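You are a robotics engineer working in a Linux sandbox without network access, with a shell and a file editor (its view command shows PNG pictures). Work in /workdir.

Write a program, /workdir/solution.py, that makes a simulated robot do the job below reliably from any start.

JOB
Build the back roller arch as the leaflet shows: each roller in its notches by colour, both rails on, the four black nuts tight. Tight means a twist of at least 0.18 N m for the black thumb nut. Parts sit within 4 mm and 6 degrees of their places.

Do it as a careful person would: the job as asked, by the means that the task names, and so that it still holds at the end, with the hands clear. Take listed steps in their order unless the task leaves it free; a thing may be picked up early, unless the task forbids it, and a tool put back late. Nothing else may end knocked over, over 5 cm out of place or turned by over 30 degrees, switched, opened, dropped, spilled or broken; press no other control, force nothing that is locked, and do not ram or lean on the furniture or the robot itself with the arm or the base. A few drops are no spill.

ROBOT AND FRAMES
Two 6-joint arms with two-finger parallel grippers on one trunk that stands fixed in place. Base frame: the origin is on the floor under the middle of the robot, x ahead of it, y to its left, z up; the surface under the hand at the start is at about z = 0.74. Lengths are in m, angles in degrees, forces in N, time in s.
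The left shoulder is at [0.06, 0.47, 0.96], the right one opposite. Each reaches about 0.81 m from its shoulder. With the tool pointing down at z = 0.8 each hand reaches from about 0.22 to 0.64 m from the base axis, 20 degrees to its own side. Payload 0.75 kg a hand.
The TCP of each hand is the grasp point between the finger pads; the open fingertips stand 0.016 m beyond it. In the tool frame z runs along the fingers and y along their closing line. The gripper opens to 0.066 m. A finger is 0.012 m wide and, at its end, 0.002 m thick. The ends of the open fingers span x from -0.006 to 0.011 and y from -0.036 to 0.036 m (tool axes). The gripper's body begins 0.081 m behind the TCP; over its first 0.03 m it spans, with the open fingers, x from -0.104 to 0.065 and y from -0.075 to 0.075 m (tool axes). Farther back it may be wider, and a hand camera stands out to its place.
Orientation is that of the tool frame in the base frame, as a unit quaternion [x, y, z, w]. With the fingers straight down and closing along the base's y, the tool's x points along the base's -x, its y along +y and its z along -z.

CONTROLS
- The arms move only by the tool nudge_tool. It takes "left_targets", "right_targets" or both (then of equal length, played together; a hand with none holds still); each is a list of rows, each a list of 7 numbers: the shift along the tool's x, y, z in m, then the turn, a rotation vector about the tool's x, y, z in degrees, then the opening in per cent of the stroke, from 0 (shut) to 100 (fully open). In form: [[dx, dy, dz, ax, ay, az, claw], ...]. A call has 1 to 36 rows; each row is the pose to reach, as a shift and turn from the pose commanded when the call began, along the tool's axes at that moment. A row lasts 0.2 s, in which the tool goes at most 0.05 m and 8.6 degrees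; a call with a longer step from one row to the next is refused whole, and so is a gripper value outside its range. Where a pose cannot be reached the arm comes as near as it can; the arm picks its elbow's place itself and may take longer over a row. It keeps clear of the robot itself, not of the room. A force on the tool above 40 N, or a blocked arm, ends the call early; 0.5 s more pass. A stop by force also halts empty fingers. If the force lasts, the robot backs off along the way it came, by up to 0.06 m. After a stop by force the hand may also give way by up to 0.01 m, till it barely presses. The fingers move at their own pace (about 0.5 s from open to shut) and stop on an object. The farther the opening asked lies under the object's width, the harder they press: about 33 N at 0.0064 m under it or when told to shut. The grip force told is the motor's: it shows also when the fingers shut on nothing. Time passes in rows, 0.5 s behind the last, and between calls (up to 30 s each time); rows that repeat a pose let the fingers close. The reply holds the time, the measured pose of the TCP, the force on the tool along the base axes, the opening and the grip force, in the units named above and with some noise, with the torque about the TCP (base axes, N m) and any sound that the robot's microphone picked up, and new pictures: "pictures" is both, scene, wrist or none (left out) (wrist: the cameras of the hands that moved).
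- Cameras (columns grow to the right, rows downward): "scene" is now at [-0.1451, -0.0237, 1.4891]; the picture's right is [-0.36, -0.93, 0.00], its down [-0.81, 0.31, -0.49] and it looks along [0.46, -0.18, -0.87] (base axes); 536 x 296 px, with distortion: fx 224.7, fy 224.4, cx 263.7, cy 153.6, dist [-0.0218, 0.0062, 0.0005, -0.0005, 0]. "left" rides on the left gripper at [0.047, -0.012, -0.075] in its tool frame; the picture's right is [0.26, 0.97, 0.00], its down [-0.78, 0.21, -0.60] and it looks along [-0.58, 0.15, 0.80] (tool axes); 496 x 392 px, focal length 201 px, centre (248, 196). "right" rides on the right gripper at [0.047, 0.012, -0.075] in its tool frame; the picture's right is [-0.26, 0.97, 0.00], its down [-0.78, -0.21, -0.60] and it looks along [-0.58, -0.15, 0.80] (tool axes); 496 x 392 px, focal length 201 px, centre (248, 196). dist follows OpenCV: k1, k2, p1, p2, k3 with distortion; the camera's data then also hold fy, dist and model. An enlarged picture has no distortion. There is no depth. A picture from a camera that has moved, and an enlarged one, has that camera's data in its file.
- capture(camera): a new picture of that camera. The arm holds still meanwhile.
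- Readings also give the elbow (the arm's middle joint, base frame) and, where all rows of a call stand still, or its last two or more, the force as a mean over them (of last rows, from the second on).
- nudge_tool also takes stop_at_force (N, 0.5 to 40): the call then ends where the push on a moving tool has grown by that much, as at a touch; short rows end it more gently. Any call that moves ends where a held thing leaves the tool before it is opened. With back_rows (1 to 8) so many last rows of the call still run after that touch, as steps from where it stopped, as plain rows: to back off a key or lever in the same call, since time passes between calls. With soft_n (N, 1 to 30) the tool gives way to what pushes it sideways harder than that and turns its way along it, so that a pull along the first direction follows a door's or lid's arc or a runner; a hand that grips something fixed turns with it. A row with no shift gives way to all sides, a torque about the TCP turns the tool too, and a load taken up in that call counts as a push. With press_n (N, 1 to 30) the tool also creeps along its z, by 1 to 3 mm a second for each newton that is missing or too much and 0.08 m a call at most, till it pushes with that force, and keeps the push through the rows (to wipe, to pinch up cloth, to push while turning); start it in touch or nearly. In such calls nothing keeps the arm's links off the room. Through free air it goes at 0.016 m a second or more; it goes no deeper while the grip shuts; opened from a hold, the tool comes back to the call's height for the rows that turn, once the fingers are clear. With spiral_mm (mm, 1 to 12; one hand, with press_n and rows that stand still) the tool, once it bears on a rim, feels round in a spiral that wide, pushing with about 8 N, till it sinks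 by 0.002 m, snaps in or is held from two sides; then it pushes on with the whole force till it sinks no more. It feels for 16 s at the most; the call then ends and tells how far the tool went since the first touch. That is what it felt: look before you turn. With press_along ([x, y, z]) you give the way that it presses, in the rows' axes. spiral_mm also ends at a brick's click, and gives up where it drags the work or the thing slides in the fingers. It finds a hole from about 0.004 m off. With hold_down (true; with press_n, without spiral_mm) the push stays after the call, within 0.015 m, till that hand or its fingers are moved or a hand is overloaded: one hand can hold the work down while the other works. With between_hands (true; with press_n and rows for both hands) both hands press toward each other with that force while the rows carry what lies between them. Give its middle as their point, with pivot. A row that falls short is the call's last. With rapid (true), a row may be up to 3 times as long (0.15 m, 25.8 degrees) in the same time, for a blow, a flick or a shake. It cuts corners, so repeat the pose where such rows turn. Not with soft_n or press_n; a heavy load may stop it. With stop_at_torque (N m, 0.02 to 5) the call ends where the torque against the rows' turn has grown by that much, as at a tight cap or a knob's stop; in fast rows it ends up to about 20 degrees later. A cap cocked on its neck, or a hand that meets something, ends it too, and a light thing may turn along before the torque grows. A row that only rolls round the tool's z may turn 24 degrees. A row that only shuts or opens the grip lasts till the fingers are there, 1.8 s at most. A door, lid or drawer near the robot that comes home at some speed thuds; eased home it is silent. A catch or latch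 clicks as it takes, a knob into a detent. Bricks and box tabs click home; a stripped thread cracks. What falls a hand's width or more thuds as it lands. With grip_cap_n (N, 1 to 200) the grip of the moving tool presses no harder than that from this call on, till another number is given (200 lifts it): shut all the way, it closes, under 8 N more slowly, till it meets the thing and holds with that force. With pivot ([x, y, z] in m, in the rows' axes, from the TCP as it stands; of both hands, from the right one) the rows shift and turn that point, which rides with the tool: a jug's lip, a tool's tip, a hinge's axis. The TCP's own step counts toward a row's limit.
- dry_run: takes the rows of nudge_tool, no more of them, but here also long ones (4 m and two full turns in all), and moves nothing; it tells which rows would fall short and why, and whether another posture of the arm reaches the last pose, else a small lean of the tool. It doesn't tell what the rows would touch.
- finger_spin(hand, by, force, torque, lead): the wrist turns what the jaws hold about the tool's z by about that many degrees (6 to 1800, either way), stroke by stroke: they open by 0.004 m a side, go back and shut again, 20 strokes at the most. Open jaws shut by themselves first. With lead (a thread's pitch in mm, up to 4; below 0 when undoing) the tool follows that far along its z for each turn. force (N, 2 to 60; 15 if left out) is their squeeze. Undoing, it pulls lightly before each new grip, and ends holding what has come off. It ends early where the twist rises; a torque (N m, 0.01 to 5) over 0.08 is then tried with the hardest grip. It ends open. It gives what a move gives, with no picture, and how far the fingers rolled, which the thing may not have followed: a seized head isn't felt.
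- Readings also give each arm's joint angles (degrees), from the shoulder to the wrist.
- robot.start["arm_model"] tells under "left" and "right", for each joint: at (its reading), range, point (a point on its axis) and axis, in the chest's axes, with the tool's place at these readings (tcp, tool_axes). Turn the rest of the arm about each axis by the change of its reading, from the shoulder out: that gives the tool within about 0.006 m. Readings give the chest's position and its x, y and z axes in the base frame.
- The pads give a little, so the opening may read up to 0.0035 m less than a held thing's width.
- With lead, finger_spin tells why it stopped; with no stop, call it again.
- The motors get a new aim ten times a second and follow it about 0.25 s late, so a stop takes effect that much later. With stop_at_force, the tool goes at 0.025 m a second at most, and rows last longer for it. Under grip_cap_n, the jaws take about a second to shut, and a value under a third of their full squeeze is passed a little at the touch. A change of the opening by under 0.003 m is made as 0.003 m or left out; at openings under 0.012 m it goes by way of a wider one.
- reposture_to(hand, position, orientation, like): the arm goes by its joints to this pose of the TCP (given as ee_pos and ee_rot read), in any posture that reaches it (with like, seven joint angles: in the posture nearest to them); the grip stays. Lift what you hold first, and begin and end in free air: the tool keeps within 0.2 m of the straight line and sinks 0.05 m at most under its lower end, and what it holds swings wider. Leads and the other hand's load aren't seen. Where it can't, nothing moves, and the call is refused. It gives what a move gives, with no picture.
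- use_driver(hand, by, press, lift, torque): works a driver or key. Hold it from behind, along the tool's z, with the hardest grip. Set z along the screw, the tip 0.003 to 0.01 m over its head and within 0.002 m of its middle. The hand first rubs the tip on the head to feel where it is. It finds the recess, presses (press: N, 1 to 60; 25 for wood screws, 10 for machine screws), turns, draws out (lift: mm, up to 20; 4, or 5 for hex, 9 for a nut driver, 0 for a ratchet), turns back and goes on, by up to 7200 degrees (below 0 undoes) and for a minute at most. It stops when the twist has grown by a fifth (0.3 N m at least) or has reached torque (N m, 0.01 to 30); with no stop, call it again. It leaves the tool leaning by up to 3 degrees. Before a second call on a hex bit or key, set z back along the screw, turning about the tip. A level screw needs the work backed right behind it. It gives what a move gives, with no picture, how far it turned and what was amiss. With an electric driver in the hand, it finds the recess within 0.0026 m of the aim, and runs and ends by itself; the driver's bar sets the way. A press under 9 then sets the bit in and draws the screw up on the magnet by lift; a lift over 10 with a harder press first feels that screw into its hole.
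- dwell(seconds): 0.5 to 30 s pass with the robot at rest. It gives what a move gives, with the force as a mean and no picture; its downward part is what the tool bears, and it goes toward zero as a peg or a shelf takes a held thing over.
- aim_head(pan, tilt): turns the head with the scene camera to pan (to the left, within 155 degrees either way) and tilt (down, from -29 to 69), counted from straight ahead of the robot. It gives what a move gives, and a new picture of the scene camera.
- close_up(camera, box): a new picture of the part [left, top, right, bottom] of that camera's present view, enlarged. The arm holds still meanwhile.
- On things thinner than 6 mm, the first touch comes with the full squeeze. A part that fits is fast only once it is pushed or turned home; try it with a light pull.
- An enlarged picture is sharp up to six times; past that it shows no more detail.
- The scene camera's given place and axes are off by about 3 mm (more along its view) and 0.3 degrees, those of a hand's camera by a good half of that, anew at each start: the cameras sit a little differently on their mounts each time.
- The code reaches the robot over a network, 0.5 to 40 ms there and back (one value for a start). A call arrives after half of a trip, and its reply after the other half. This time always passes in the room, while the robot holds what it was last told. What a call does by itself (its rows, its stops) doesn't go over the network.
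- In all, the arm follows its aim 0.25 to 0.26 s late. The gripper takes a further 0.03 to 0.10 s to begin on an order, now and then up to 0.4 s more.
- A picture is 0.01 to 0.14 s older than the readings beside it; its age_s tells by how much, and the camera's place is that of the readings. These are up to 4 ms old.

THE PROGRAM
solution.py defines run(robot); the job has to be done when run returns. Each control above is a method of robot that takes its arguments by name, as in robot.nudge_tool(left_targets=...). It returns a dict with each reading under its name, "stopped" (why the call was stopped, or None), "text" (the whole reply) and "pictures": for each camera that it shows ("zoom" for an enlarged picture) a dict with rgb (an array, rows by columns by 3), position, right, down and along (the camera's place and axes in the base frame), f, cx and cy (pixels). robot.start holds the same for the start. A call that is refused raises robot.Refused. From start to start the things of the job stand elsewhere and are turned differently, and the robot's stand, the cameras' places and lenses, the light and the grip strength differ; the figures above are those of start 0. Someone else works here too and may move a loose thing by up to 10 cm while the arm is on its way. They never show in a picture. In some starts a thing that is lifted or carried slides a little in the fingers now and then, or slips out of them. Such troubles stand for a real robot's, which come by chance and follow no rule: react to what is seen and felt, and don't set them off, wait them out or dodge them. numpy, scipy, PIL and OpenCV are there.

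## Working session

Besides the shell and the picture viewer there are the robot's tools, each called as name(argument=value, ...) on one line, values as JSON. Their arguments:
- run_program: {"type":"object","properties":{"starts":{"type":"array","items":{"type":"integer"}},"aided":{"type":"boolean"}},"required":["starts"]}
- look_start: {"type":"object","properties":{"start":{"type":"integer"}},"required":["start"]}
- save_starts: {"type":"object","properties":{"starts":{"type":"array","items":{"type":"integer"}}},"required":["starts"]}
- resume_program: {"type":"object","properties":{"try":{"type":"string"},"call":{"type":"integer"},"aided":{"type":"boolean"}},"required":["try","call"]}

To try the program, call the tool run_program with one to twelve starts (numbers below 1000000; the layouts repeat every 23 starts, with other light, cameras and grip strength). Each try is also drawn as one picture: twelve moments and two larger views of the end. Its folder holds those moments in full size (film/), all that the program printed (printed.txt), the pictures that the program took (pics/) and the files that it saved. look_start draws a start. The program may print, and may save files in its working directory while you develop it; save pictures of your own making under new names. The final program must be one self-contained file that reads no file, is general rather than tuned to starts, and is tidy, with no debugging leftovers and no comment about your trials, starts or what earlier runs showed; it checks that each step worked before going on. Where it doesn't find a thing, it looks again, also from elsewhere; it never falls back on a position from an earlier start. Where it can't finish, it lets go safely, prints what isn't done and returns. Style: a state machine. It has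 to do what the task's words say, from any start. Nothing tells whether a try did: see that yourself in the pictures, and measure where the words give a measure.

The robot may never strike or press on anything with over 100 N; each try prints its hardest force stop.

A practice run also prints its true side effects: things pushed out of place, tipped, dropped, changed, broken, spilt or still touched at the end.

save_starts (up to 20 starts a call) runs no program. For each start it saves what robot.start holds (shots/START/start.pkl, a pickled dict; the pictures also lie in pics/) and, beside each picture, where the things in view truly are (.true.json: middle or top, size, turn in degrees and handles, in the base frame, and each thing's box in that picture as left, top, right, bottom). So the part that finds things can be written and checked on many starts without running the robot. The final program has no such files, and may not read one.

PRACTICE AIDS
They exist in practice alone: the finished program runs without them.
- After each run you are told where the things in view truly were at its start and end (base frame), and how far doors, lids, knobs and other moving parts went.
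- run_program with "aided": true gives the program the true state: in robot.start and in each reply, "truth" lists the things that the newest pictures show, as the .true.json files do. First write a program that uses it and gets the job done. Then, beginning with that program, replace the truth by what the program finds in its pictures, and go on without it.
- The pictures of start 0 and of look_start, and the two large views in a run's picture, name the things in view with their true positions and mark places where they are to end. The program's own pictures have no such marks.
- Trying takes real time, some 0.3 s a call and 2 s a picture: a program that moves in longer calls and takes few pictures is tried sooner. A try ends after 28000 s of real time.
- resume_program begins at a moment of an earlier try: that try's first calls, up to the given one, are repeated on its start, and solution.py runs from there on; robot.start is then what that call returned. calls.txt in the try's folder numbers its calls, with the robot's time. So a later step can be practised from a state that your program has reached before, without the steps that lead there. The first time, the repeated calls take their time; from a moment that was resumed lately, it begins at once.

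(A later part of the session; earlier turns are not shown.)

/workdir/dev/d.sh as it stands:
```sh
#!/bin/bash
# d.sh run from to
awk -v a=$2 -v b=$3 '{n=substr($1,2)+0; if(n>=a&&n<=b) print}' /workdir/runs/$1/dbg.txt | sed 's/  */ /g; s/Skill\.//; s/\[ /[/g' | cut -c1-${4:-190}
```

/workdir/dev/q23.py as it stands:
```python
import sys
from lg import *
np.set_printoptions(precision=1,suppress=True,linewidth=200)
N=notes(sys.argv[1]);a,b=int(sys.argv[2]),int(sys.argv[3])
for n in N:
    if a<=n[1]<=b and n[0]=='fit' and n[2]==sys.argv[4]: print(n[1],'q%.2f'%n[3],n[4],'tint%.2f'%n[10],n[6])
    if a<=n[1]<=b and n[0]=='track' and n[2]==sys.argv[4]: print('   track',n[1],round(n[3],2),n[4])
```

run_program(starts=[279057,591619,245166,113042,213780,936018,935299,675108,195575,203921,7290,12609])

```text
start 279057: the program ran to its end; ended at 2186 s after 1013 calls; force stops 0; side effects: none; picture: runs/040_start279057/film.png
truly, at the start (base frame, m): roller frame middle [0.543, -0.124, 0.771], turned 86.0 degrees; beige roller middle [0.366, -0.074, 0.768], turned -86.0 degrees; teal roller middle [0.379, -0.242, 0.768], turned -86.0 degrees; black roller middle [0.358, 0.037, 0.768], turned -86.0 degrees; black roller middle [0.375, -0.186, 0.768], turned -86.0 degrees; teal roller middle [0.362, -0.019, 0.768], turned -86.0 degrees; beige roller middle [0.371, -0.13, 0.768], turned -86.0 degrees; curved keeper rail middle [0.455, 0.1, 0.765], turned 0.0 degrees; curved keeper rail middle [0.433, -0.336, 0.765], turned 1.0 degrees; black thumb nut middle [0.316, 0.151, 0.747], turned -8.0 degrees; black thumb nut middle [0.622, 0.148, 0.747], turned 29.0 degrees; black thumb nut middle [0.402, -0.379, 0.747], turned 83.0 degrees; black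 thumb nut middle [0.507, -0.441, 0.747], turned -118.0 degrees; ribbed roller rest middle [0.368, -0.102, 0.745], turned -86.0 degrees
truly, at the end (base frame, m): roller frame middle [0.472, -0.116, 0.771], turned 99.0 degrees; beige roller middle [0.454, 0.003, 0.767], turned -80.0 degrees; teal roller middle [0.483, -0.187, 0.784], turned -81.0 degrees; black roller middle [0.468, -0.092, 0.793], turned -81.0 degrees; black roller middle [0.475, -0.14, 0.793], turned -81.0 degrees; teal roller middle [0.462, -0.045, 0.785], turned -81.0 degrees; beige roller middle [0.493, -0.234, 0.767], turned -81.0 degrees; curved keeper rail middle [0.527, -0.107, 0.785], turned -81.0 degrees; curved keeper rail middle [0.416, -0.125, 0.785], turned 99.0 degrees; black thumb nut middle [0.39, 0.038, 0.776], turned 32.0 degrees; black thumb nut middle [0.5, 0.056, 0.776], turned 46.0 degrees; black thumb nut middle [0.444, -0.288, 0.776], turned 146.0 degrees; black thumb nut middle [0.554, -0.269, 0.776], turned -67.0 degrees; blue plug middle [0.285, -0.518, 0.747], turned -90.0 degrees; yellow plug middle [0.32, -0.518, 0.747], turned -90.0 degrees; green plug middle [0.355, -0.518, 0.747], turned -90.0 degrees
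[214] Trouble: a pose is out of reach
[228] Trouble: a pose is out of reach
[243] Trouble: a pose is out of reach
[256] Trouble: a pose is out of reach
[320] Trouble: the rail is not where it was
[1013] The arch is built.
[1013] t 2184.6 cpu 112

start 591619: the program ran to its end; ended at 1972 s after 885 calls; force stops 0; side effects: none; picture: runs/040_start591619/film.png
truly, at the start (base frame, m): roller frame middle [0.576, -0.021, 0.771], turned -80.0 degrees; beige roller middle [0.38, -0.009, 0.768], turned -93.0 degrees; teal roller middle [0.371, -0.177, 0.768], turned -93.0 degrees; black roller middle [0.386, 0.102, 0.768], turned -93.0 degrees; black roller middle [0.374, -0.121, 0.768], turned -93.0 degrees; teal roller middle [0.383, 0.047, 0.768], turned -93.0 degrees; beige roller middle [0.377, -0.065, 0.768], turned -93.0 degrees; curved keeper rail middle [0.536, 0.219, 0.765], turned 0.0 degrees; curved keeper rail middle [0.488, -0.242, 0.765], turned -1.0 degrees; black thumb nut middle [0.412, 0.262, 0.747], turned 166.0 degrees; black thumb nut middle [0.544, 0.264, 0.747], turned -119.0 degrees; black thumb nut middle [0.559, -0.339, 0.747], turned -26.0 degrees; black thumb nut middle [0.4, -0.301, 0.747], turned 161.0 degrees; ribbed roller rest middle [0.378, -0.037, 0.745], turned -93.0 degrees; blue plug middle [0.335, -0.418, 0.747], turned -90.0 degrees; yellow plug middle [0.37, -0.418, 0.747], turned -90.0 degrees
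truly, at the end (base frame, m): roller frame middle [0.469, 0.001, 0.771], turned -91.0 degrees; beige roller middle [0.469, 0.122, 0.767], turned -91.0 degrees; teal roller middle [0.468, -0.071, 0.784], turned -91.0 degrees; black roller middle [0.468, 0.025, 0.793], turned -90.0 degrees; black roller middle [0.47, -0.023, 0.793], turned -90.0 degrees; teal roller middle [0.471, 0.073, 0.784], turned -91.0 degrees; beige roller middle [0.469, -0.119, 0.767], turned -91.0 degrees; curved keeper rail middle [0.413, 0.002, 0.785], turned -91.0 degrees; curved keeper rail middle [0.525, 0.001, 0.785], turned 89.0 degrees; black thumb nut middle [0.415, 0.167, 0.776], turned -164.0 degrees; black thumb nut middle [0.527, 0.166, 0.776], turned -91.0 degrees; black thumb nut middle [0.524, -0.164, 0.776], turned 29.0 degrees; black thumb nut middle [0.412, -0.163, 0.776], turned -154.0 degrees; blue plug middle [0.335, -0.418, 0.747], turned -90.0 degrees; yellow plug middle [0.37, -0.418, 0.747], turned -90.0 degrees; green plug middle [0.405, -0.418, 0.747], turned -90.0 degrees
[254] Trouble: stopped in row 8 (left hand): the held thing left the tool; the commanded pose is now the measured one
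[885] The arch is built.
[885] t 1971.3 cpu 102

start 245166: the program ran to its end; ended at 2285 s after 1037 calls; force stops 0; side effects: none; picture: runs/040_start245166/film.png
truly, at the start (base frame, m): roller frame middle [0.617, -0.132, 0.771], turned -90.0 degrees; beige roller middle [0.434, -0.075, 0.768], turned -87.0 degrees; teal roller middle [0.443, -0.242, 0.768], turned -87.0 degrees; black roller middle [0.428, 0.037, 0.768], turned -87.0 degrees; black roller middle [0.44, -0.186, 0.768], turned -87.0 degrees; teal roller middle [0.431, -0.019, 0.768], turned -87.0 degrees; beige roller middle [0.437, -0.131, 0.768], turned -87.0 degrees; curved keeper rail middle [0.561, 0.112, 0.765], turned 1.0 degrees; curved keeper rail middle [0.549, -0.341, 0.765], turned 1.0 degrees; black thumb nut middle [0.488, 0.159, 0.747], turned -107.0 degrees; black thumb nut middle [0.562, 0.164, 0.747], turned 110.0 degrees; black thumb nut middle [0.481, -0.395, 0.747], turned 151.0 degrees; black thumb nut middle [0.651, -0.398, 0.747], turned 140.0 degrees; ribbed roller rest middle [0.435, -0.103, 0.745], turned -87.0 degrees; green plug middle [0.455, -0.518, 0.747], turned -90.0 degrees; yellow plug middle [0.42, -0.518, 0.747], turned -90.0 degrees
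truly, at the end (base frame, m): roller frame middle [0.518, -0.104, 0.771], turned -86.0 degrees; beige roller middle [0.512, 0.015, 0.767], turned -86.0 degrees; teal roller middle [0.522, -0.176, 0.784], turned -86.0 degrees; black roller middle [0.518, -0.08, 0.793], turned -86.0 degrees; black roller middle [0.52, -0.128, 0.793], turned -87.0 degrees; teal roller middle [0.513, -0.033, 0.785], turned -86.0 degrees; beige roller middle [0.527, -0.224, 0.767], turned -86.0 degrees; curved keeper rail middle [0.462, -0.108, 0.785], turned -86.0 degrees; curved keeper rail middle [0.573, -0.1, 0.785], turned 94.0 degrees; black thumb nut middle [0.451, 0.057, 0.776], turned -170.0 degrees; black thumb nut middle [0.563, 0.064, 0.776], turned 129.0 degrees; black thumb nut middle [0.474, -0.272, 0.776], turned -167.0 degrees; black thumb nut middle [0.585, -0.265, 0.776], turned -173.0 degrees; blue plug middle [0.385, -0.518, 0.747], turned -90.0 degrees; yellow plug middle [0.42, -0.518, 0.747], turned -90.0 degrees; green plug middle [0.455, -0.518, 0.747], turned -90.0 degrees
[1037] The arch is built.
[1037] t 2284.5 cpu 97

start 113042: the program ran to its end; ended at 2219 s after 968 calls; force stops 0; side effects: none; picture: runs/040_start113042/film.png
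truly, at the start (base frame, m): roller frame middle [0.635, 0.076, 0.771], turned -107.0 degrees; beige roller middle [0.414, 0.108, 0.768], turned -91.0 degrees; teal roller middle [0.41, -0.06, 0.768], turned -91.0 degrees; black roller middle [0.416, 0.22, 0.768], turned -91.0 degrees; black roller middle [0.411, -0.004, 0.768], turned -91.0 degrees; teal roller middle [0.415, 0.164, 0.768], turned -91.0 degrees; beige roller middle [0.412, 0.052, 0.768], turned -91.0 degrees; curved keeper rail middle [0.555, 0.308, 0.765], turned 2.0 degrees; curved keeper rail middle [0.534, -0.165, 0.765], turned 2.0 degrees; black thumb nut middle [0.452, 0.377, 0.747], turned 7.0 degrees; black thumb nut middle [0.755, 0.354, 0.747], turned 169.0 degrees; black thumb nut middle [0.419, -0.227, 0.747], turned 116.0 degrees; black thumb nut middle [0.697, -0.223, 0.747], turned -166.0 degrees; ribbed roller rest middle [0.413, 0.08, 0.745], turned -91.0 degrees; blue plug middle [0.385, -0.318, 0.747], turned -90.0 degrees; yellow plug middle [0.42, -0.318, 0.747], turned -90.0 degrees
truly, at the end (base frame, m): roller frame middle [0.503, 0.05, 0.771], turned -90.0 degrees; beige roller middle [0.502, 0.17, 0.767], turned -90.0 degrees; teal roller middle [0.504, -0.021, 0.785], turned -89.0 degrees; black roller middle [0.503, 0.074, 0.793], turned -89.0 degrees; black roller middle [0.503, 0.026, 0.793], turned -89.0 degrees; teal roller middle [0.502, 0.122, 0.785], turned -90.0 degrees; beige roller middle [0.504, -0.07, 0.767], turned -90.0 degrees; curved keeper rail middle [0.559, 0.051, 0.785], turned -90.0 degrees; curved keeper rail middle [0.446, 0.05, 0.785], turned 90.0 degrees; black thumb nut middle [0.445, 0.215, 0.776], turned 26.0 degrees; black thumb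 nut middle [0.557, 0.216, 0.776], turned 158.0 degrees; black thumb nut middle [0.448, -0.115, 0.776], turned 161.0 degrees; black thumb nut middle [0.56, -0.114, 0.776], turned -115.0 degrees; blue plug middle [0.385, -0.318, 0.747], turned -90.0 degrees; yellow plug middle [0.42, -0.318, 0.747], turned -90.0 degrees; green plug middle [0.455, -0.318, 0.747], turned -90.0 degrees
[785] Trouble: no way to reach the next place
[968] The arch is built.
[968] t 2217.7 cpu 103

start 213780: the program ran to its end; ended at 2473 s after 1051 calls; force stops 0; side effects: none; picture: runs/040_start213780/film.png
truly, at the start (base frame, m): roller frame middle [0.585, 0.036, 0.771], turned 82.0 degrees; beige roller middle [0.396, 0.066, 0.768], turned -98.0 degrees; teal roller middle [0.373, -0.1, 0.768], turned -98.0 degrees; black roller middle [0.411, 0.177, 0.768], turned -98.0 degrees; black roller middle [0.381, -0.045, 0.768], turned -98.0 degrees; teal roller middle [0.403, 0.121, 0.768], turned -98.0 degrees; beige roller middle [0.388, 0.01, 0.768], turned -98.0 degrees; curved keeper rail middle [0.505, 0.25, 0.765], turned 0.0 degrees; curved keeper rail middle [0.516, -0.189, 0.765], turned -2.0 degrees; black thumb nut middle [0.436, 0.313, 0.747], turned -108.0 degrees; black thumb nut middle [0.518, 0.306, 0.747], turned -49.0 degrees; black thumb nut middle [0.45, -0.267, 0.747], turned -18.0 degrees; black thumb nut middle [0.514, -0.275, 0.747], turned 156.0 degrees; ribbed roller rest middle [0.392, 0.038, 0.745], turned -98.0 degrees; blue plug middle [0.335, -0.368, 0.747], turned -90.0 degrees; yellow plug middle [0.37, -0.368, 0.747], turned -90.0 degrees
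truly, at the end (base frame, m): roller frame middle [0.478, 0.047, 0.771], turned 84.0 degrees; beige roller middle [0.491, 0.166, 0.767], turned -95.0 degrees; teal roller middle [0.472, -0.024, 0.785], turned -96.0 degrees; black roller middle [0.48, 0.071, 0.793], turned -96.0 degrees; black roller middle [0.475, 0.023, 0.793], turned -96.0 degrees; teal roller middle [0.484, 0.119, 0.784], turned -96.0 degrees; beige roller middle [0.467, -0.072, 0.767], turned -96.0 degrees; curved keeper rail middle [0.533, 0.042, 0.785], turned -96.0 degrees; curved keeper rail middle [0.421, 0.053, 0.785], turned 84.0 degrees; black thumb nut middle [0.438, 0.217, 0.776], turned -77.0 degrees; black thumb nut middle [0.549, 0.206, 0.776], turned -141.0 degrees; black thumb nut middle [0.406, -0.112, 0.776], turned 40.0 degrees; black thumb nut middle [0.518, -0.123, 0.776], turned -160.0 degrees; blue plug middle [0.335, -0.368, 0.747], turned -90.0 degrees; yellow plug middle [0.37, -0.368, 0.747], turned -90.0 degrees; green plug middle [0.405, -0.368, 0.747], turned -90.0 degrees
[475] Trouble: the nut is not where it was
[488] Trouble: the nut is not where it was
[502] Trouble: the nut is not where it was
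[517] Trouble: the nut is not where it was
[532] Trouble: the nut is not where it was
[553] Trouble: the nut is not between the fingers
[569] Trouble: the nut is not where it was
[1051] The arch is built.
[1051] t 2472.4 cpu 312

start 936018: the program ran to its end; ended at 2161 s after 965 calls; force stops 0; side effects: none; picture: runs/040_start936018/film.png
truly, at the start (base frame, m): roller frame middle [0.543, -0.01, 0.771], turned -91.0 degrees; beige roller middle [0.385, 0.009, 0.768], turned -92.0 degrees; teal roller middle [0.378, -0.158, 0.768], turned -92.0 degrees; black roller middle [0.39, 0.121, 0.768], turned -92.0 degrees; black roller middle [0.38, -0.102, 0.768], turned -92.0 degrees; teal roller middle [0.387, 0.065, 0.768], turned -92.0 degrees; beige roller middle [0.383, -0.046, 0.768], turned -92.0 degrees; curved keeper rail middle [0.498, 0.21, 0.765], turned 0.0 degrees; curved keeper rail middle [0.559, -0.218, 0.765], turned -1.0 degrees; black thumb nut middle [0.328, 0.257, 0.747], turned -9.0 degrees; black thumb nut middle [0.62, 0.279, 0.747], turned -81.0 degrees; black thumb nut middle [0.399, -0.287, 0.747], turned -129.0 degrees; black thumb nut middle [0.521, -0.284, 0.747], turned 157.0 degrees; ribbed roller rest middle [0.384, -0.019, 0.745], turned -92.0 degrees; blue plug middle [0.335, -0.418, 0.747], turned -90.0 degrees; yellow plug middle [0.37, -0.418, 0.747], turned -90.0 degrees
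truly, at the end (base frame, m): roller frame middle [0.475, -0.01, 0.771], turned -91.0 degrees; beige roller middle [0.478, 0.11, 0.767], turned -92.0 degrees; teal roller middle [0.474, -0.082, 0.784], turned -92.0 degrees; black roller middle [0.476, 0.014, 0.793], turned -91.0 degrees; black roller middle [0.473, -0.034, 0.793], turned -91.0 degrees; teal roller middle [0.478, 0.062, 0.785], turned -91.0 degrees; beige roller middle [0.474, -0.13, 0.767], turned -91.0 degrees; curved keeper rail middle [0.418, -0.009, 0.785], turned -91.0 degrees; curved keeper rail middle [0.531, -0.011, 0.785], turned 89.0 degrees; black thumb nut middle [0.423, 0.156, 0.776], turned 14.0 degrees; black thumb nut middle [0.535, 0.154, 0.776], turned -176.0 degrees; black thumb nut middle [0.415, -0.174, 0.776], turned -81.0 degrees; black thumb nut middle [0.527, -0.176, 0.776], turned -159.0 degrees; blue plug middle [0.335, -0.418, 0.747], turned -90.0 degrees; yellow plug middle [0.37, -0.418, 0.747], turned -90.0 degrees; green plug middle [0.405, -0.418, 0.747], turned -90.0 degrees
[473] Trouble: the nut is not where it was
[965] The arch is built.
[965] t 2160.5 cpu 103

start 935299: the program ran to its end; ended at 2130 s after 1011 calls; force stops 0; side effects: none; picture: runs/040_start935299/film.png
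truly, at the start (base frame, m): roller frame middle [0.589, -0.122, 0.771], turned -87.0 degrees; beige roller middle [0.368, -0.088, 0.768], turned -89.0 degrees; teal roller middle [0.37, -0.256, 0.768], turned -89.0 degrees; black roller middle [0.366, 0.024, 0.768], turned -89.0 degrees; black roller middle [0.37, -0.2, 0.768], turned -89.0 degrees; teal roller middle [0.367, -0.032, 0.768], turned -89.0 degrees; beige roller middle [0.369, -0.144, 0.768], turned -89.0 degrees; curved keeper rail middle [0.491, 0.093, 0.765], turned 2.0 degrees; curved keeper rail middle [0.51, -0.353, 0.765], turned 2.0 degrees; black thumb nut middle [0.366, 0.148, 0.747], turned -49.0 degrees; black thumb nut middle [0.655, 0.145, 0.747], turned 37.0 degrees; black thumb nut middle [0.515, -0.431, 0.747], turned -41.0 degrees; black thumb nut middle [0.611, -0.431, 0.747], turned -140.0 degrees; ribbed roller rest middle [0.368, -0.116, 0.745], turned -89.0 degrees; green plug middle [0.405, -0.518, 0.747], turned -90.0 degrees; orange plug middle [0.44, -0.518, 0.747], turned -90.0 degrees
truly, at the end (base frame, m): roller frame middle [0.458, -0.114, 0.771], turned -84.0 degrees; beige roller middle [0.447, 0.005, 0.767], turned -84.0 degrees; teal roller middle [0.467, -0.186, 0.784], turned -84.0 degrees; black roller middle [0.455, -0.091, 0.793], turned -84.0 degrees; black roller middle [0.459, -0.138, 0.793], turned -84.0 degrees; teal roller middle [0.451, -0.043, 0.785], turned -84.0 degrees; beige roller middle [0.473, -0.233, 0.767], turned -84.0 degrees; curved keeper rail middle [0.403, -0.12, 0.785], turned -84.0 degrees; curved keeper rail middle [0.514, -0.108, 0.785], turned 96.0 degrees; black thumb nut middle [0.385, 0.044, 0.776], turned -20.0 degrees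; black thumb nut middle [0.497, 0.056, 0.776], turned 57.0 degrees; black thumb nut middle [0.42, -0.284, 0.776], turned 13.0 degrees; black thumb nut middle [0.532, -0.272, 0.776], turned 76.0 degrees; blue plug middle [0.335, -0.518, 0.747], turned -90.0 degrees; yellow plug middle [0.37, -0.518, 0.747], turned -90.0 degrees; green plug middle [0.405, -0.518, 0.747], turned -90.0 degrees
[1011] The arch is built.
[1011] t 2129.0 cpu 105

start 675108: the program ran to its end; ended at 2053 s after 944 calls; force stops 0; side effects: none; picture: runs/040_start675108/film.png
truly, at the start (base frame, m): roller frame middle [0.55, -0.128, 0.771], turned -92.0 degrees; beige roller middle [0.375, -0.083, 0.768], turned -83.0 degrees; teal roller middle [0.395, -0.25, 0.768], turned -83.0 degrees; black roller middle [0.361, 0.028, 0.768], turned -83.0 degrees; black roller middle [0.388, -0.195, 0.768], turned -83.0 degrees; teal roller middle [0.368, -0.028, 0.768], turned -83.0 degrees; beige roller middle [0.381, -0.139, 0.768], turned -83.0 degrees; curved keeper rail middle [0.492, 0.098, 0.765], turned 2.0 degrees; curved keeper rail middle [0.495, -0.348, 0.765], turned 3.0 degrees; black thumb nut middle [0.442, 0.154, 0.747], turned -37.0 degrees; black thumb nut middle [0.566, 0.172, 0.747], turned -97.0 degrees; black thumb nut middle [0.402, -0.407, 0.747], turned 119.0 degrees; black thumb nut middle [0.538, -0.424, 0.747], turned 69.0 degrees; ribbed roller rest middle [0.378, -0.111, 0.745], turned -83.0 degrees; blue plug middle [0.335, -0.518, 0.747], turned -90.0 degrees; yellow plug middle [0.37, -0.518, 0.747], turned -90.0 degrees
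truly, at the end (base frame, m): roller frame middle [0.475, -0.114, 0.771], turned -81.0 degrees; beige roller middle [0.456, 0.004, 0.767], turned -81.0 degrees; teal roller middle [0.488, -0.185, 0.784], turned -81.0 degrees; black roller middle [0.473, -0.09, 0.793], turned -81.0 degrees; black roller middle [0.478, -0.138, 0.793], turned -81.0 degrees; teal roller middle [0.464, -0.043, 0.785], turned -81.0 degrees; beige roller middle [0.496, -0.233, 0.767], turned -81.0 degrees; curved keeper rail middle [0.419, -0.123, 0.785], turned -81.0 degrees; curved keeper rail middle [0.531, -0.105, 0.785], turned 99.0 degrees; black thumb nut middle [0.394, 0.04, 0.776], turned -6.0 degrees; black thumb nut middle [0.504, 0.058, 0.776], turned -89.0 degrees; black thumb nut middle [0.446, -0.286, 0.776], turned 162.0 degrees; black thumb nut middle [0.557, -0.268, 0.776], turned 3.0 degrees; blue plug middle [0.335, -0.518, 0.747], turned -90.0 degrees; yellow plug middle [0.37, -0.518, 0.747], turned -90.0 degrees; green plug middle [0.405, -0.518, 0.747], turned -90.0 degrees
[944] The arch is built.
[944] t 2051.8 cpu 95

start 195575: the program ran to its end; ended at 2192 s after 1010 calls; force stops 0; side effects: none; picture: runs/040_start195575/film.png
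truly, at the start (base frame, m): roller frame middle [0.568, -0.009, 0.771], turned -93.0 degrees; beige roller middle [0.39, 0.016, 0.768], turned -88.0 degrees; teal roller middle [0.394, -0.152, 0.768], turned -88.0 degrees; black roller middle [0.387, 0.128, 0.768], turned -88.0 degrees; black roller middle [0.393, -0.096, 0.768], turned -88.0 degrees; teal roller middle [0.388, 0.072, 0.768], turned -88.0 degrees; beige roller middle [0.391, -0.04, 0.768], turned -88.0 degrees; curved keeper rail middle [0.505, 0.2, 0.765], turned 0.0 degrees; curved keeper rail middle [0.522, -0.265, 0.765], turned -6.0 degrees; black thumb nut middle [0.399, 0.241, 0.747], turned 17.0 degrees; black thumb nut middle [0.589, 0.246, 0.747], turned -9.0 degrees; black thumb nut middle [0.381, -0.343, 0.747], turned 27.0 degrees; black thumb nut middle [0.497, -0.34, 0.747], turned 64.0 degrees; ribbed roller rest middle [0.39, -0.012, 0.745], turned -88.0 degrees; blue plug middle [0.335, -0.418, 0.747], turned -90.0 degrees; yellow plug middle [0.37, -0.418, 0.747], turned -90.0 degrees
truly, at the end (base frame, m): roller frame middle [0.487, -0.018, 0.771], turned -87.0 degrees; beige roller middle [0.482, 0.102, 0.767], turned -87.0 degrees; teal roller middle [0.491, -0.09, 0.784], turned -88.0 degrees; black roller middle [0.487, 0.005, 0.793], turned -87.0 degrees; black roller middle [0.487, -0.042, 0.793], turned -88.0 degrees; teal roller middle [0.483, 0.054, 0.785], turned -88.0 degrees; beige roller middle [0.493, -0.138, 0.767], turned -87.0 degrees; curved keeper rail middle [0.543, -0.015, 0.785], turned -87.0 degrees; curved keeper rail middle [0.43, -0.021, 0.785], turned 93.0 degrees; black thumb nut middle [0.424, 0.144, 0.776], turned -77.0 degrees; black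 thumb nut middle [0.535, 0.149, 0.776], turned 9.0 degrees; black thumb nut middle [0.439, -0.185, 0.776], turned 69.0 degrees; black thumb nut middle [0.551, -0.18, 0.776], turned 53.0 degrees; blue plug middle [0.335, -0.418, 0.747], turned -90.0 degrees; yellow plug middle [0.37, -0.418, 0.747], turned -90.0 degrees; green plug middle [0.405, -0.418, 0.747], turned -90.0 degrees
[1010] The arch is built.
[1010] t 2190.8 cpu 98

start 203921: the program ran to its end; ended at 2258 s after 1090 calls; force stops 0; side effects: none; picture: runs/040_start203921/film.png
truly, at the start (base frame, m): roller frame middle [0.555, -0.006, 0.771], turned -88.0 degrees; beige roller middle [0.397, 0.03, 0.768], turned -91.0 degrees; teal roller middle [0.394, -0.138, 0.768], turned -91.0 degrees; black roller middle [0.399, 0.142, 0.768], turned -91.0 degrees; black roller middle [0.395, -0.082, 0.768], turned -91.0 degrees; teal roller middle [0.398, 0.086, 0.768], turned -91.0 degrees; beige roller middle [0.396, -0.026, 0.768], turned -91.0 degrees; curved keeper rail middle [0.514, 0.205, 0.765], turned -1.0 degrees; curved keeper rail middle [0.483, -0.218, 0.765], turned 0.0 degrees; black thumb nut middle [0.496, 0.257, 0.747], turned 113.0 degrees; black thumb nut middle [0.608, 0.25, 0.747], turned 99.0 degrees; black thumb nut middle [0.464, -0.295, 0.747], turned -173.0 degrees; black thumb nut middle [0.649, -0.263, 0.747], turned 144.0 degrees; ribbed roller rest middle [0.397, 0.002, 0.745], turned -91.0 degrees; green plug middle [0.405, -0.418, 0.747], turned -90.0 degrees; yellow plug middle [0.37, -0.418, 0.747], turned -90.0 degrees
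truly, at the end (base frame, m): roller frame middle [0.478, -0.011, 0.771], turned -89.0 degrees; beige roller middle [0.476, 0.109, 0.767], turned -89.0 degrees; teal roller middle [0.481, -0.082, 0.784], turned -89.0 degrees; black roller middle [0.479, 0.014, 0.793], turned -89.0 degrees; black roller middle [0.478, -0.034, 0.793], turned -89.0 degrees; teal roller middle [0.478, 0.061, 0.785], turned -89.0 degrees; beige roller middle [0.481, -0.131, 0.767], turned -89.0 degrees; curved keeper rail middle [0.534, -0.01, 0.785], turned -89.0 degrees; curved keeper rail middle [0.422, -0.012, 0.785], turned 91.0 degrees; black thumb nut middle [0.419, 0.153, 0.776], turned 90.0 degrees; black thumb nut middle [0.531, 0.155, 0.776], turned 111.0 degrees; black thumb nut middle [0.425, -0.177, 0.776], turned -120.0 degrees; black thumb nut middle [0.537, -0.175, 0.776], turned -164.0 degrees; blue plug middle [0.335, -0.418, 0.747], turned -90.0 degrees; yellow plug middle [0.37, -0.418, 0.747], turned -90.0 degrees; green plug middle [0.405, -0.418, 0.747], turned -90.0 degrees
[225] Trouble: stopped in row 8 (left hand): the held thing left the tool; the commanded pose is now the measured one
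[1090] The arch is built.
[1090] t 2257.0 cpu 120

start 7290: the program ran to its end; ended at 2035 s after 932 calls; force stops 0; side effects: none; picture: runs/040_start7290/film.png
truly, at the start (base frame, m): roller frame middle [0.557, -0.127, 0.771], turned -100.0 degrees; beige roller middle [0.372, -0.068, 0.768], turned -90.0 degrees; teal roller middle [0.37, -0.236, 0.768], turned -90.0 degrees; black roller middle [0.373, 0.044, 0.768], turned -90.0 degrees; black roller middle [0.371, -0.18, 0.768], turned -90.0 degrees; teal roller middle [0.372, -0.012, 0.768], turned -90.0 degrees; beige roller middle [0.371, -0.124, 0.768], turned -90.0 degrees; curved keeper rail middle [0.505, 0.1, 0.765], turned 0.0 degrees; curved keeper rail middle [0.499, -0.356, 0.765], turned -2.0 degrees; black thumb nut middle [0.404, 0.158, 0.747], turned 133.0 degrees; black thumb nut middle [0.613, 0.158, 0.747], turned -73.0 degrees; black thumb nut middle [0.438, -0.416, 0.747], turned 51.0 degrees; ribbed roller rest middle [0.371, -0.096, 0.745], turned -90.0 degrees
truly, at the end (base frame, m): roller frame middle [0.48, -0.109, 0.771], turned -85.0 degrees; beige roller middle [0.47, 0.01, 0.767], turned -85.0 degrees; teal roller middle [0.487, -0.181, 0.784], turned -85.0 degrees; black roller middle [0.478, -0.085, 0.793], turned -85.0 degrees; black roller middle [0.483, -0.133, 0.793], turned -85.0 degrees; teal roller middle [0.475, -0.038, 0.785], turned -84.0 degrees; beige roller middle [0.491, -0.229, 0.767], turned -85.0 degrees; curved keeper rail middle [0.425, -0.114, 0.785], turned -85.0 degrees; curved keeper rail middle [0.536, -0.104, 0.785], turned 95.0 degrees; black thumb nut middle [0.408, 0.05, 0.776], turned 166.0 degrees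; black thumb nut middle [0.52, 0.06, 0.776], turned -52.0 degrees; black thumb nut middle [0.439, -0.279, 0.776], turned 102.0 degrees; black thumb nut middle [0.551, -0.268, 0.776], turned 137.0 degrees; blue plug middle [0.335, -0.518, 0.747], turned -90.0 degrees; yellow plug middle [0.37, -0.518, 0.747], turned -90.0 degrees; green plug middle [0.405, -0.518, 0.747], turned -90.0 degrees
[932] The arch is built.
[932] t 2033.9 cpu 99

start 12609: the program ran to its end; ended at 2235 s after 1032 calls; force stops 0; side effects: none; picture: runs/040_start12609/film.png
truly, at the start (base frame, m): roller frame middle [0.599, 0.038, 0.771], turned -100.0 degrees; beige roller middle [0.406, 0.075, 0.768], turned -95.0 degrees; teal roller middle [0.391, -0.092, 0.768], turned -95.0 degrees; black roller middle [0.417, 0.187, 0.768], turned -95.0 degrees; black roller middle [0.396, -0.036, 0.768], turned -95.0 degrees; teal roller middle [0.411, 0.131, 0.768], turned -95.0 degrees; beige roller middle [0.401, 0.019, 0.768], turned -95.0 degrees; curved keeper rail middle [0.496, 0.256, 0.765], turned 0.0 degrees; curved keeper rail middle [0.522, -0.19, 0.765], turned 0.0 degrees; black thumb nut middle [0.358, 0.301, 0.747], turned 148.0 degrees; black thumb nut middle [0.617, 0.311, 0.747], turned 122.0 degrees; black thumb nut middle [0.582, -0.232, 0.747], turned -50.0 degrees; ribbed roller rest middle [0.404, 0.047, 0.745], turned -95.0 degrees; blue plug middle [0.335, -0.368, 0.747], turned -90.0 degrees; yellow plug middle [0.37, -0.368, 0.747], turned -90.0 degrees; green plug middle [0.405, -0.368, 0.747], turned -90.0 degrees
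truly, at the end (base frame, m): roller frame middle [0.492, 0.039, 0.771], turned -95.0 degrees; beige roller middle [0.502, 0.158, 0.767], turned -95.0 degrees; teal roller middle [0.486, -0.032, 0.785], turned -94.0 degrees; black roller middle [0.492, 0.063, 0.793], turned -95.0 degrees; black roller middle [0.488, 0.016, 0.793], turned -94.0 degrees; teal roller middle [0.497, 0.111, 0.784], turned -95.0 degrees; beige roller middle [0.484, -0.08, 0.767], turned -94.0 degrees; curved keeper rail middle [0.548, 0.035, 0.785], turned -95.0 degrees; curved keeper rail middle [0.436, 0.044, 0.785], turned 85.0 degrees; black thumb nut middle [0.449, 0.209, 0.776], turned 56.0 degrees; black thumb nut middle [0.561, 0.199, 0.776], turned 21.0 degrees; black thumb nut middle [0.422, -0.12, 0.776], turned -42.0 degrees; black thumb nut middle [0.534, -0.13, 0.776], turned -1.0 degrees; blue plug middle [0.335, -0.368, 0.747], turned -90.0 degrees; yellow plug middle [0.37, -0.368, 0.747], turned -90.0 degrees; green plug middle [0.405, -0.368, 0.747], turned -90.0 degrees
[1032] The arch is built.
[1032] t 2234.4 cpu 98
```

```bash
cd /workdir/dev; ./d.sh 040_start279057 195 345 190
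```

```text
[196 t360] sight frame [0.68 0.69]
[198 t363] sight frame [0.68 0.7 ]
[207 t379] sight frame [0.71 0.72]
[207 t379] EndDraw.work left [490.66 -116.51 740.09 -0.01 0.15 98.03] [4, -57]
[207 t379] plan far rail right cost 3.36 grip 0 lean 6 6 
[211 t395] sight rail [0.77 0.48]
[213 t398] sight rail [0.78 0.49]
[214 t400] PRINT Trouble: a pose is out of reach
[221 t412] Bench.look_from_head missing []
[221 t412] plan far rail right cost 3.74 grip 1 lean 11 11 
[224 t423] sight rail [0.77 0.53]
[226 t426] sight rail [0.77 0.61]
[228 t429] PRINT Trouble: a pose is out of reach
[235 t442] Bench.look_from_head missing []
[235 t442] plan far rail right cost 3.63 grip 2 lean 16 16 
[238 t453] sight rail [0.8 0.55]
[240 t456] sight rail [0.78 0.64]
[243 t461] PRINT Trouble: a pose is out of reach
[250 t474] Bench.look_from_head missing []
[250 t474] plan far rail right cost 3.82 grip 3 lean 21 21 
[253 t485] sight rail [0.8 0.56]
[255 t488] sight rail [0.8 0.6]
[256 t490] PRINT Trouble: a pose is out of reach
[263 t502] Bench.look_from_head missing []
[263 t502] plan far rail left cost 4.12 grip 4 lean 26 26 
[266 t512] sight rail [nan 0.85]
[268 t515] sight rail [nan 0.69]
[274 t524] pick rail left 15.10 [456.81 99.8 739.03]
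[276 t527] follow_held [nan 0.85] in hand [0.17 -0.14 1.13] d [-1. 1.7 7.3 -0.2 2.8 -0.6] miss [356.1 -104.1 23.4 77.4 221.7 8. ]
[279 t538] follow_held [0.77 0.78] in hand [0.25 -0.07 1.24] d [0. -0.6 -0.6 -0.6 -0.1 0.2] miss [-1.4 -1. 54.1 -1.4 -0.4 58. ]
[283 t546] follow_held [0.81 0.78] in hand [0.6 0.07 1.87] d [0.7 -0.9 -7.2 0.9 -2.5 0.3] miss [-0.3 -2.8 39.6 -0.9 -0.4 58.1]
[286 t549] follow_held [0.83 0.82] in hand [0.65 0.08 1.84] d [0.1 -0.3 0. -0.1 -0. 0.1] miss [-1.2 2.2 31.2 -1.2 0.2 35.9]
[290 t551] follow_held [0.83 0.76] in hand [0.7 0.08 1.75] d [0.1 -0.1 -0.1 -0. -0.1 0. ] miss [0.6 0. 26. 0.6 -0.6 32.6]
[293 t554] follow_held [0.83 0.75] in hand [0.77 0.03 1.29] d [0.2 -0.2 3. 0.4 1. 0.1] miss [0.3 -2.3 22.6 0.2 -1.2 28.7]
[296 t556] follow_held [0.82 0.74] in hand [0.66 0.08 1.48] d [-0.3 -0.2 3.2 0.1 1.3 0.1] miss [-1.1 -2.1 22.7 -1.1 -0.5 27.5]
[299 t558] follow_held [0.83 0.82] in hand [0.59 0.08 1.58] d [-0.1 0.2 0. -0.2 0. -0.1] miss [-0.5 1.5 16.1 -0.8 0.8 29.2]
[302 t560] follow_held [0.84 0.77] in hand [0.56 0.09 1.63] d [-0.1 0.1 0.3 -0.1 0.1 -0. ] miss [-1.6 1.1 12.5 -1.9 0.1 26.5]
[305 t563] follow_held [0.84 0.76] in hand [0.53 0.1 1.71] d [-0. 0.1 -0.1 -0.1 -0. -0.1] miss [-0.3 1. 10.9 -0.7 -0.3 25.6]
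[308 t566] follow_held [0.83 0.77] in hand [0.52 0.1 1.7 ] d [0. -0.1 -0.2 -0.1 -0.1 0. ] miss [-1.2 0.8 6.7 -1.2 -0.5 11.3]
[311 t568] follow_held [0.82 0.73] in hand [0.6 0.09 1.71] d [0. 0.2 0.7 -0. 0.3 -0.1] miss [-0.4 0. 1.2 -0.4 0.7 0.6]
[316 t576] SEATED far rail [0.81 0.77] [0.4 0.6 0. -0.1 0. 0.1]
[316 t576] plan near rail left cost 11.07 grip 0 lean 6 6 
[320 t593] PRINT Trouble: the rail is not where it was
[323 t601] finds 323 rail [(0.89, [436, -336, 741], 0), (0.86, [428, -331, 753], 2), (0.81, [443, -340, 732], 1), (0.75, [410, -319, 779], 4)]
[324 t601] finds 324 rail []
[325 t601] finds 325 rail [(0.87, [440, -337, 739], 1), (0.81, [425, -331, 748], 2), (0.8, [429, -331, 753], 2), (0.76, [439, -333, 751], 5)]
[325 t601] Bench.look_from_head missing ['rail']
[328 t609] finds 328 rail [(0.77, [438, -336, 741], 1), (0.74, [432, -337, 744], 1), (0.7, [409, -334, 744], 5), (0.68, [448, -334, 737], 1)]
[331 t613] Bench.inspect rail [439.81 -337.21 738.93] True [437. -336. 740. -0. 0. 1.] tilt 0
[331 t613] plan near rail right cost 12.53 grip 0 lean 6 6 
[333 t618] sight rail [nan 0.86]
[335 t621] sight rail [nan 0.86]
[341 t630] pick rail right 15.10 [435.77 -336.57 740.14]
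[343 t633] follow_held [nan 0.88] in hand [-0.14 -0.18 -0.83] d [0.4 0.9 -0.7 1.1 -0.5 -0.2] miss [396.2 133.3 9.8 22.6 -194. 9.8]
```

```bash
cd /workdir/dev; ./d.sh 040_start213780 465 600 230 | grep -v "^.*finds" ; grep -n "finds" ../runs/040_start213780/dbg.txt | head -12 | cut -c1-220
```

```text
[468 t930] tighten [18 23 25 17 16 17 17 33 35]
[470 t933] SEATED near left nut [0.75 0.71] [0. 0.3 -0.3 -0.1 0.1 0. ]
[471 t936] plan far left nut left cost 1.43 grip 0 lean 1 1 120
[473 t941] sight nut [0.87 0.7 ]
[475 t944] PRINT Trouble: the nut is not where it was
[480 t951] Bench.look_from_head missing ['nut']
[486 t965] Bench.inspect nut [510.7 -134.46 756.21] True [490. -161. 767. 3. 103. 143.] tilt 72
[486 t965] plan nut right cost 7.30 grip 28 lean 16 56 
[488 t1001] PRINT Trouble: the nut is not where it was
[493 t1010] Bench.look_from_head missing ['nut']
[499 t1023] Bench.inspect nut [511.79 -135.96 754.85] True [476. -144. 774. 108. -4. -2.] tilt 108
[499 t1023] plan nut right cost 8.90 grip 21 lean 54 54 
[502 t1062] PRINT Trouble: the nut is not where it was
[508 t1072] Bench.look_from_head missing ['nut']
[514 t1087] Bench.inspect nut [482.46 -135.16 749.45] True [469. -143. 768. 111. -5. -2.] tilt 111
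[514 t1087] plan nut right cost 9.03 grip 20 lean 47 64 
[517 t1124] PRINT Trouble: the nut is not where it was
[523 t1134] Bench.look_from_head missing ['nut']
[529 t1148] Bench.inspect nut [467.14 -134.54 750.87] True [474. -144. 768. 112. -10. 1.] tilt 112
[529 t1148] plan nut right cost 10.09 grip 20 lean 49 64 
[532 t1185] PRINT Trouble: the nut is not where it was
[538 t1195] Bench.look_from_head missing ['nut']
[544 t1209] Bench.inspect nut [503.31 -137.26 754.17] True [463. -161. 765. -3. 101. 137.] tilt 72
[544 t1209] plan nut right cost 7.53 grip 29 lean 10 66 
[546 t1240] sight nut [0.82 0.5 ]
[548 t1244] sight nut [0.85 0.59]
[553 t1252] PRINT Trouble: the nut is not between the fingers
[560 t1264] Bench.look_from_head missing ['nut']
[566 t1278] Bench.inspect nut [469.27 -135.53 749.78] True [464. -148. 777. 112. 16. -16.] tilt 113
[566 t1278] plan nut right cost 11.03 grip 20 lean 49 64 
[569 t1313] PRINT Trouble: the nut is not where it was
[574 t1322] Bench.look_from_head missing ['nut']
[580 t1334] Bench.inspect nut [507.73 -137.95 756.37] False [489. -150. 774. 114. -3. -3.] tilt 115
[587 t1350] Bench.inspect nut [445.17 268.66 742.31] True [447. 269. 740. 0. 0. 15.] tilt 0
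[587 t1350] plan far right nut right cost 1.59 grip 0 lean 0 1 120
[590 t1362] sight nut [0.96 0.71]
[592 t1365] sight nut [nan 0.73]
[595 t1369] pick nut right 24.50 [516.7 -282.29 739.61]
[597 t1371] follow_held [nan 0.79] in hand [-0.1 -0.27 11.63] d [-0.3 0.4 -0.2 -0.4 -1. 0. ] miss [-153. 14. -0.1]
[598 t1371] follow_held [0.79 0.67] in hand [0.73 -0.16 10.92] d [0.8 -0.3 0.7 -1.7 -3.8 -0. ] miss [-153.2 14.8 0.6]
[600 t1377] follow_held [0.86 0.77] in hand [0.62 -0.13 11.26] d [-0.2 0. -0.3 0.1 0.4 -0. ] miss [0.4 0.7 32.5]
160:[478 t951] finds 478 nut [(0.92, [444, 273, 742], 2), (0.9, [431, 266, 758], 6), (0.83, [448, 275, 747], 44), (0.82, [449, 276, 746], 44)]
161:[479 t951] finds 479 nut [(0.76, [503, -36, 755], 58), (0.72, [448, 275, 746], 40), (0.71, [446, -130, 755], 79), (0.69, [510, -153, 760], 97)]
162:[480 t951] finds 480 nut [(0.86, [511, -134, 756], 83), (0.78, [478, -132, 755], 82), (0.66, [492, -132, 764], 83), (0.66, [480, -147, 792], 97)]
164:[483 t961] finds 483 nut [(0.72, [486, -148, 777], 113), (0.68, [497, -146, 772], 115), (0.67, [467, -144, 771], 112), (0.61, [490, -166, 771], 65)]
168:[491 t1010] finds 491 nut [(0.9, [443, 270, 744], 4), (0.87, [425, 261, 768], 11), (0.84, [446, 273, 748], 36), (0.84, [448, 273, 748], 44)]
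169:[492 t1010] finds 492 nut [(0.74, [449, -131, 762], 81), (0.67, [501, -51, 760], 90), (0.65, [494, -154, 755], 98), (0.65, [475, -153, 754], 98)]
170:[493 t1010] finds 493 nut [(0.9, [512, -136, 755], 83), (0.84, [472, -133, 755], 82), (0.69, [501, -134, 767], 82), (0.67, [496, -152, 773], 97)]
172:[496 t1019] finds 496 nut [(0.76, [490, -153, 785], 115), (0.71, [475, -148, 776], 113), (0.69, [488, -148, 775], 113), (0.66, [501, -148, 772], 115)]
176:[506 t1072] finds 506 nut [(0.9, [445, 269, 744], 10), (0.89, [435, 265, 755], 7), (0.85, [422, 260, 771], 8), (0.85, [449, 273, 745], 35)]
177:[507 t1072] finds 507 nut [(0.71, [536, -140, 745], 83), (0.68, [438, -132, 753], 87), (0.65, [502, -155, 755], 97), (0.65, [462, -150, 769], 98)]
178:[508 t1072] finds 508 nut [(0.88, [482, -135, 749], 82), (0.85, [508, -136, 758], 83), (0.76, [538, -140, 748], 83), (0.66, [511, -155, 758], 97)]
180:[511 t1082] finds 511 nut [(0.68, [424, -159, 800], 117), (0.65, [436, -155, 791], 117), (0.63, [490, -151, 775], 115), (0.6, [429, -167, 773], 63)]
```

```bash
cd /workdir/dev; python3 lg.py 040_start279057 "[209,211,213,224,226,240]" 3 1; cp ../v/a.png ../v/b.png; python3 lg.py 040_start213780 "[475,478,480,483,486,488]" 3 1; python3 q23.py 040_start279057 207 230 rail | cut -c1-100
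```

```text
211 q0.48 164 tint0.66 [-3.1 -1.7 -0.1  0.3  0.  -1. ]
211 q0.49 164 tint0.67 [-3.9 -1.6 -0.1  0.4  0.  -0.9]
   track 211 0.48 [0. 0. 0. 0. 0. 0.]
213 q0.41 164 tint0.73 [-6.3 -1.6 -0.2 -0.1 -0.  -0.9]
213 q0.49 164 tint0.73 [-24.6  -1.2  -0.1   0.   -0.   -1. ]
   track 213 0.49 [0. 0. 0. 0. 0. 0.]
219 q0.84 158 tint0.94 [ 0.   0.  -0.1 -0.   0.   0. ]
219 q0.84 158 tint0.94 [ 0.   0.  -0.1 -0.   0.  -0. ]
   track 219 0.84 [ 0.  0. -0. -0.  0.  0.]
219 q0.66 127 tint0.76 [-0.7 -0.1 -0.  -0.3  0.  -0.3]
219 q0.67 132 tint0.76 [-2.7 -0.  -0.  -0.2  0.  -0.3]
   track 219 0.66 [-0.7 -0.1 -0.  -0.3  0.  -0.3]
220 q0.78 151 tint0.93 [ 0.  -0.  -0.1  0.   0.  -0. ]
220 q0.79 151 tint0.93 [-0.  -0.1 -0.1 -0.   0.   0. ]
   track 220 0.78 [ 0. -0. -0.  0.  0. -0.]
220 q0.77 68 tint0.90 [-1.4 -0.2 -0.  -0.1  0.   0.2]
220 q0.80 73 tint0.90 [-0.4 -0.6 -0.  -0.4  0.   0.6]
   track 220 0.77 [-1.3 -0.2 -0.  -0.1  0.   0.2]
   track 221 nan [0. 0. 0. 0. 0. 0.]
   track 221 nan [0. 0. 0. 0. 0. 0.]
224 q0.47 163 tint0.69 [-5.8 -1.2 -0.   0.6  0.  -1. ]
224 q0.53 163 tint0.73 [-14.2  -1.   -0.    0.6   0.   -1. ]
   track 224 0.53 [-14.   -1.    0.    0.6  -0.   -1. ]
226 q0.56 216 tint0.72 [-0.2  1.3 -0.1  1.9 -0.  -0.6]
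226 q0.61 217 tint0.75 [-10.1   1.2  -0.2   1.5  -0.   -0.7]
   track 226 0.61 [-10.    1.1  -0.1   1.5  -0.   -0.7]Traceback (most recent call last):
  File "/workdir/dev/lg.py", line 45, in <module>
    over(sys.argv[1],*[eval(a) for a in sys.argv[2:]])
    ~~~~^^^^^^^^^^^^^^^^^^^^^^^^^^^^^^^^^^^^^^^^^^^^^^
  File "/workdir/dev/lg.py", line 33, in over
    im=pic(L,i)['rgb'];im=cv2.resize(im,None,fx=sc,fy=sc,interpolation=cv2.INTER_CUBIC if sc>=1 else cv2.INTER_AREA);y=28
       ~~~^^^^^
  File "/workdir/dev/lg.py", line 9, in pic
    def pic(L,i): return list(L[i][2]['pictures'].values())[0]
                         ~~~~~~~~~~~~~~~~~~~~~~~~~~~~~~~~~~^^^
IndexError: list index out of range
```

View /workdir/v/a.png

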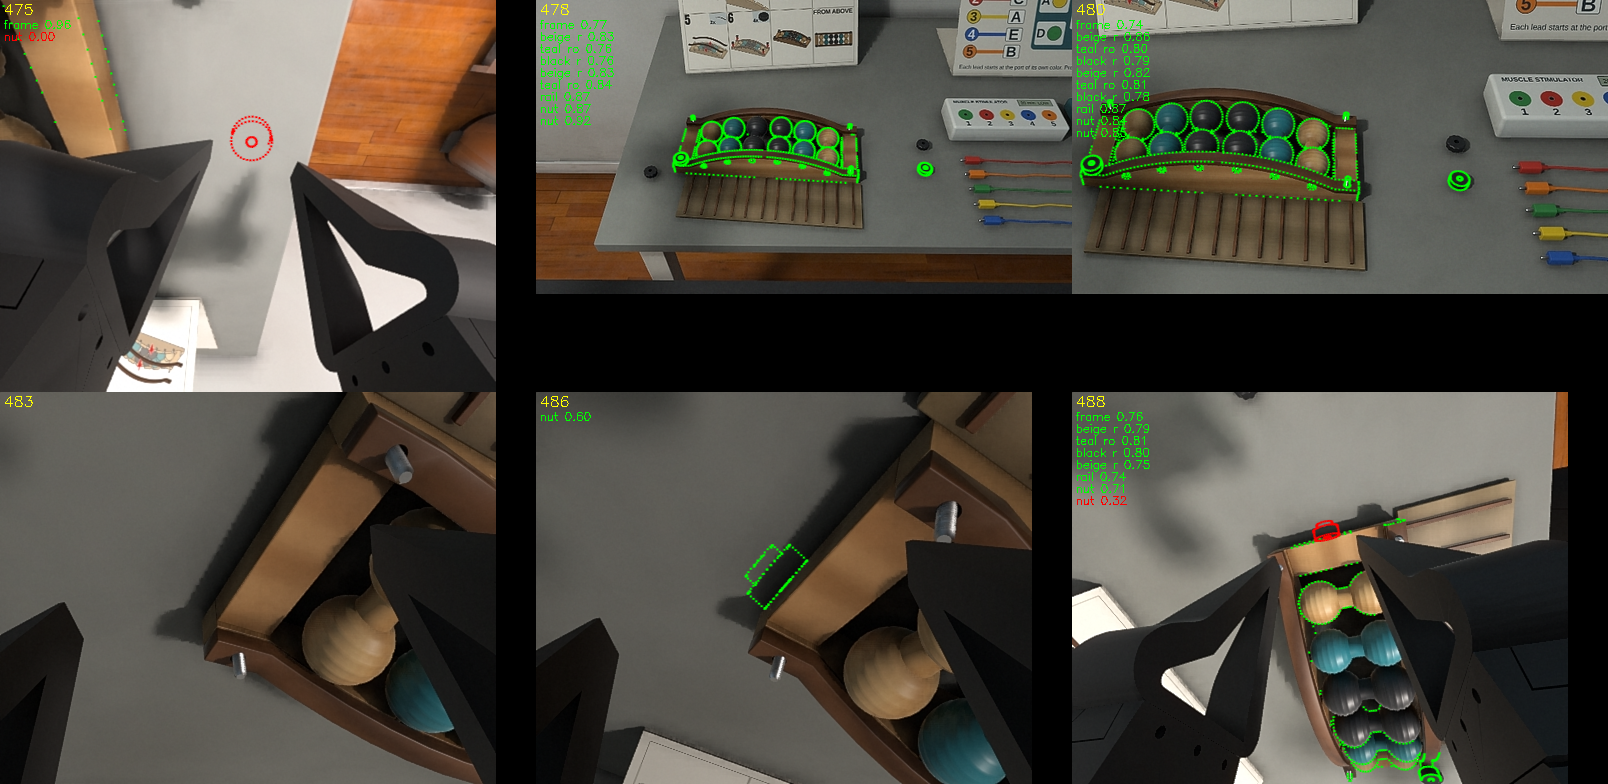

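```bash
cd /workdir/dev; python3 lg.py 040_start279057 "[211,213,219,224,226,240]" 3 1
```

```text
(no output)
```

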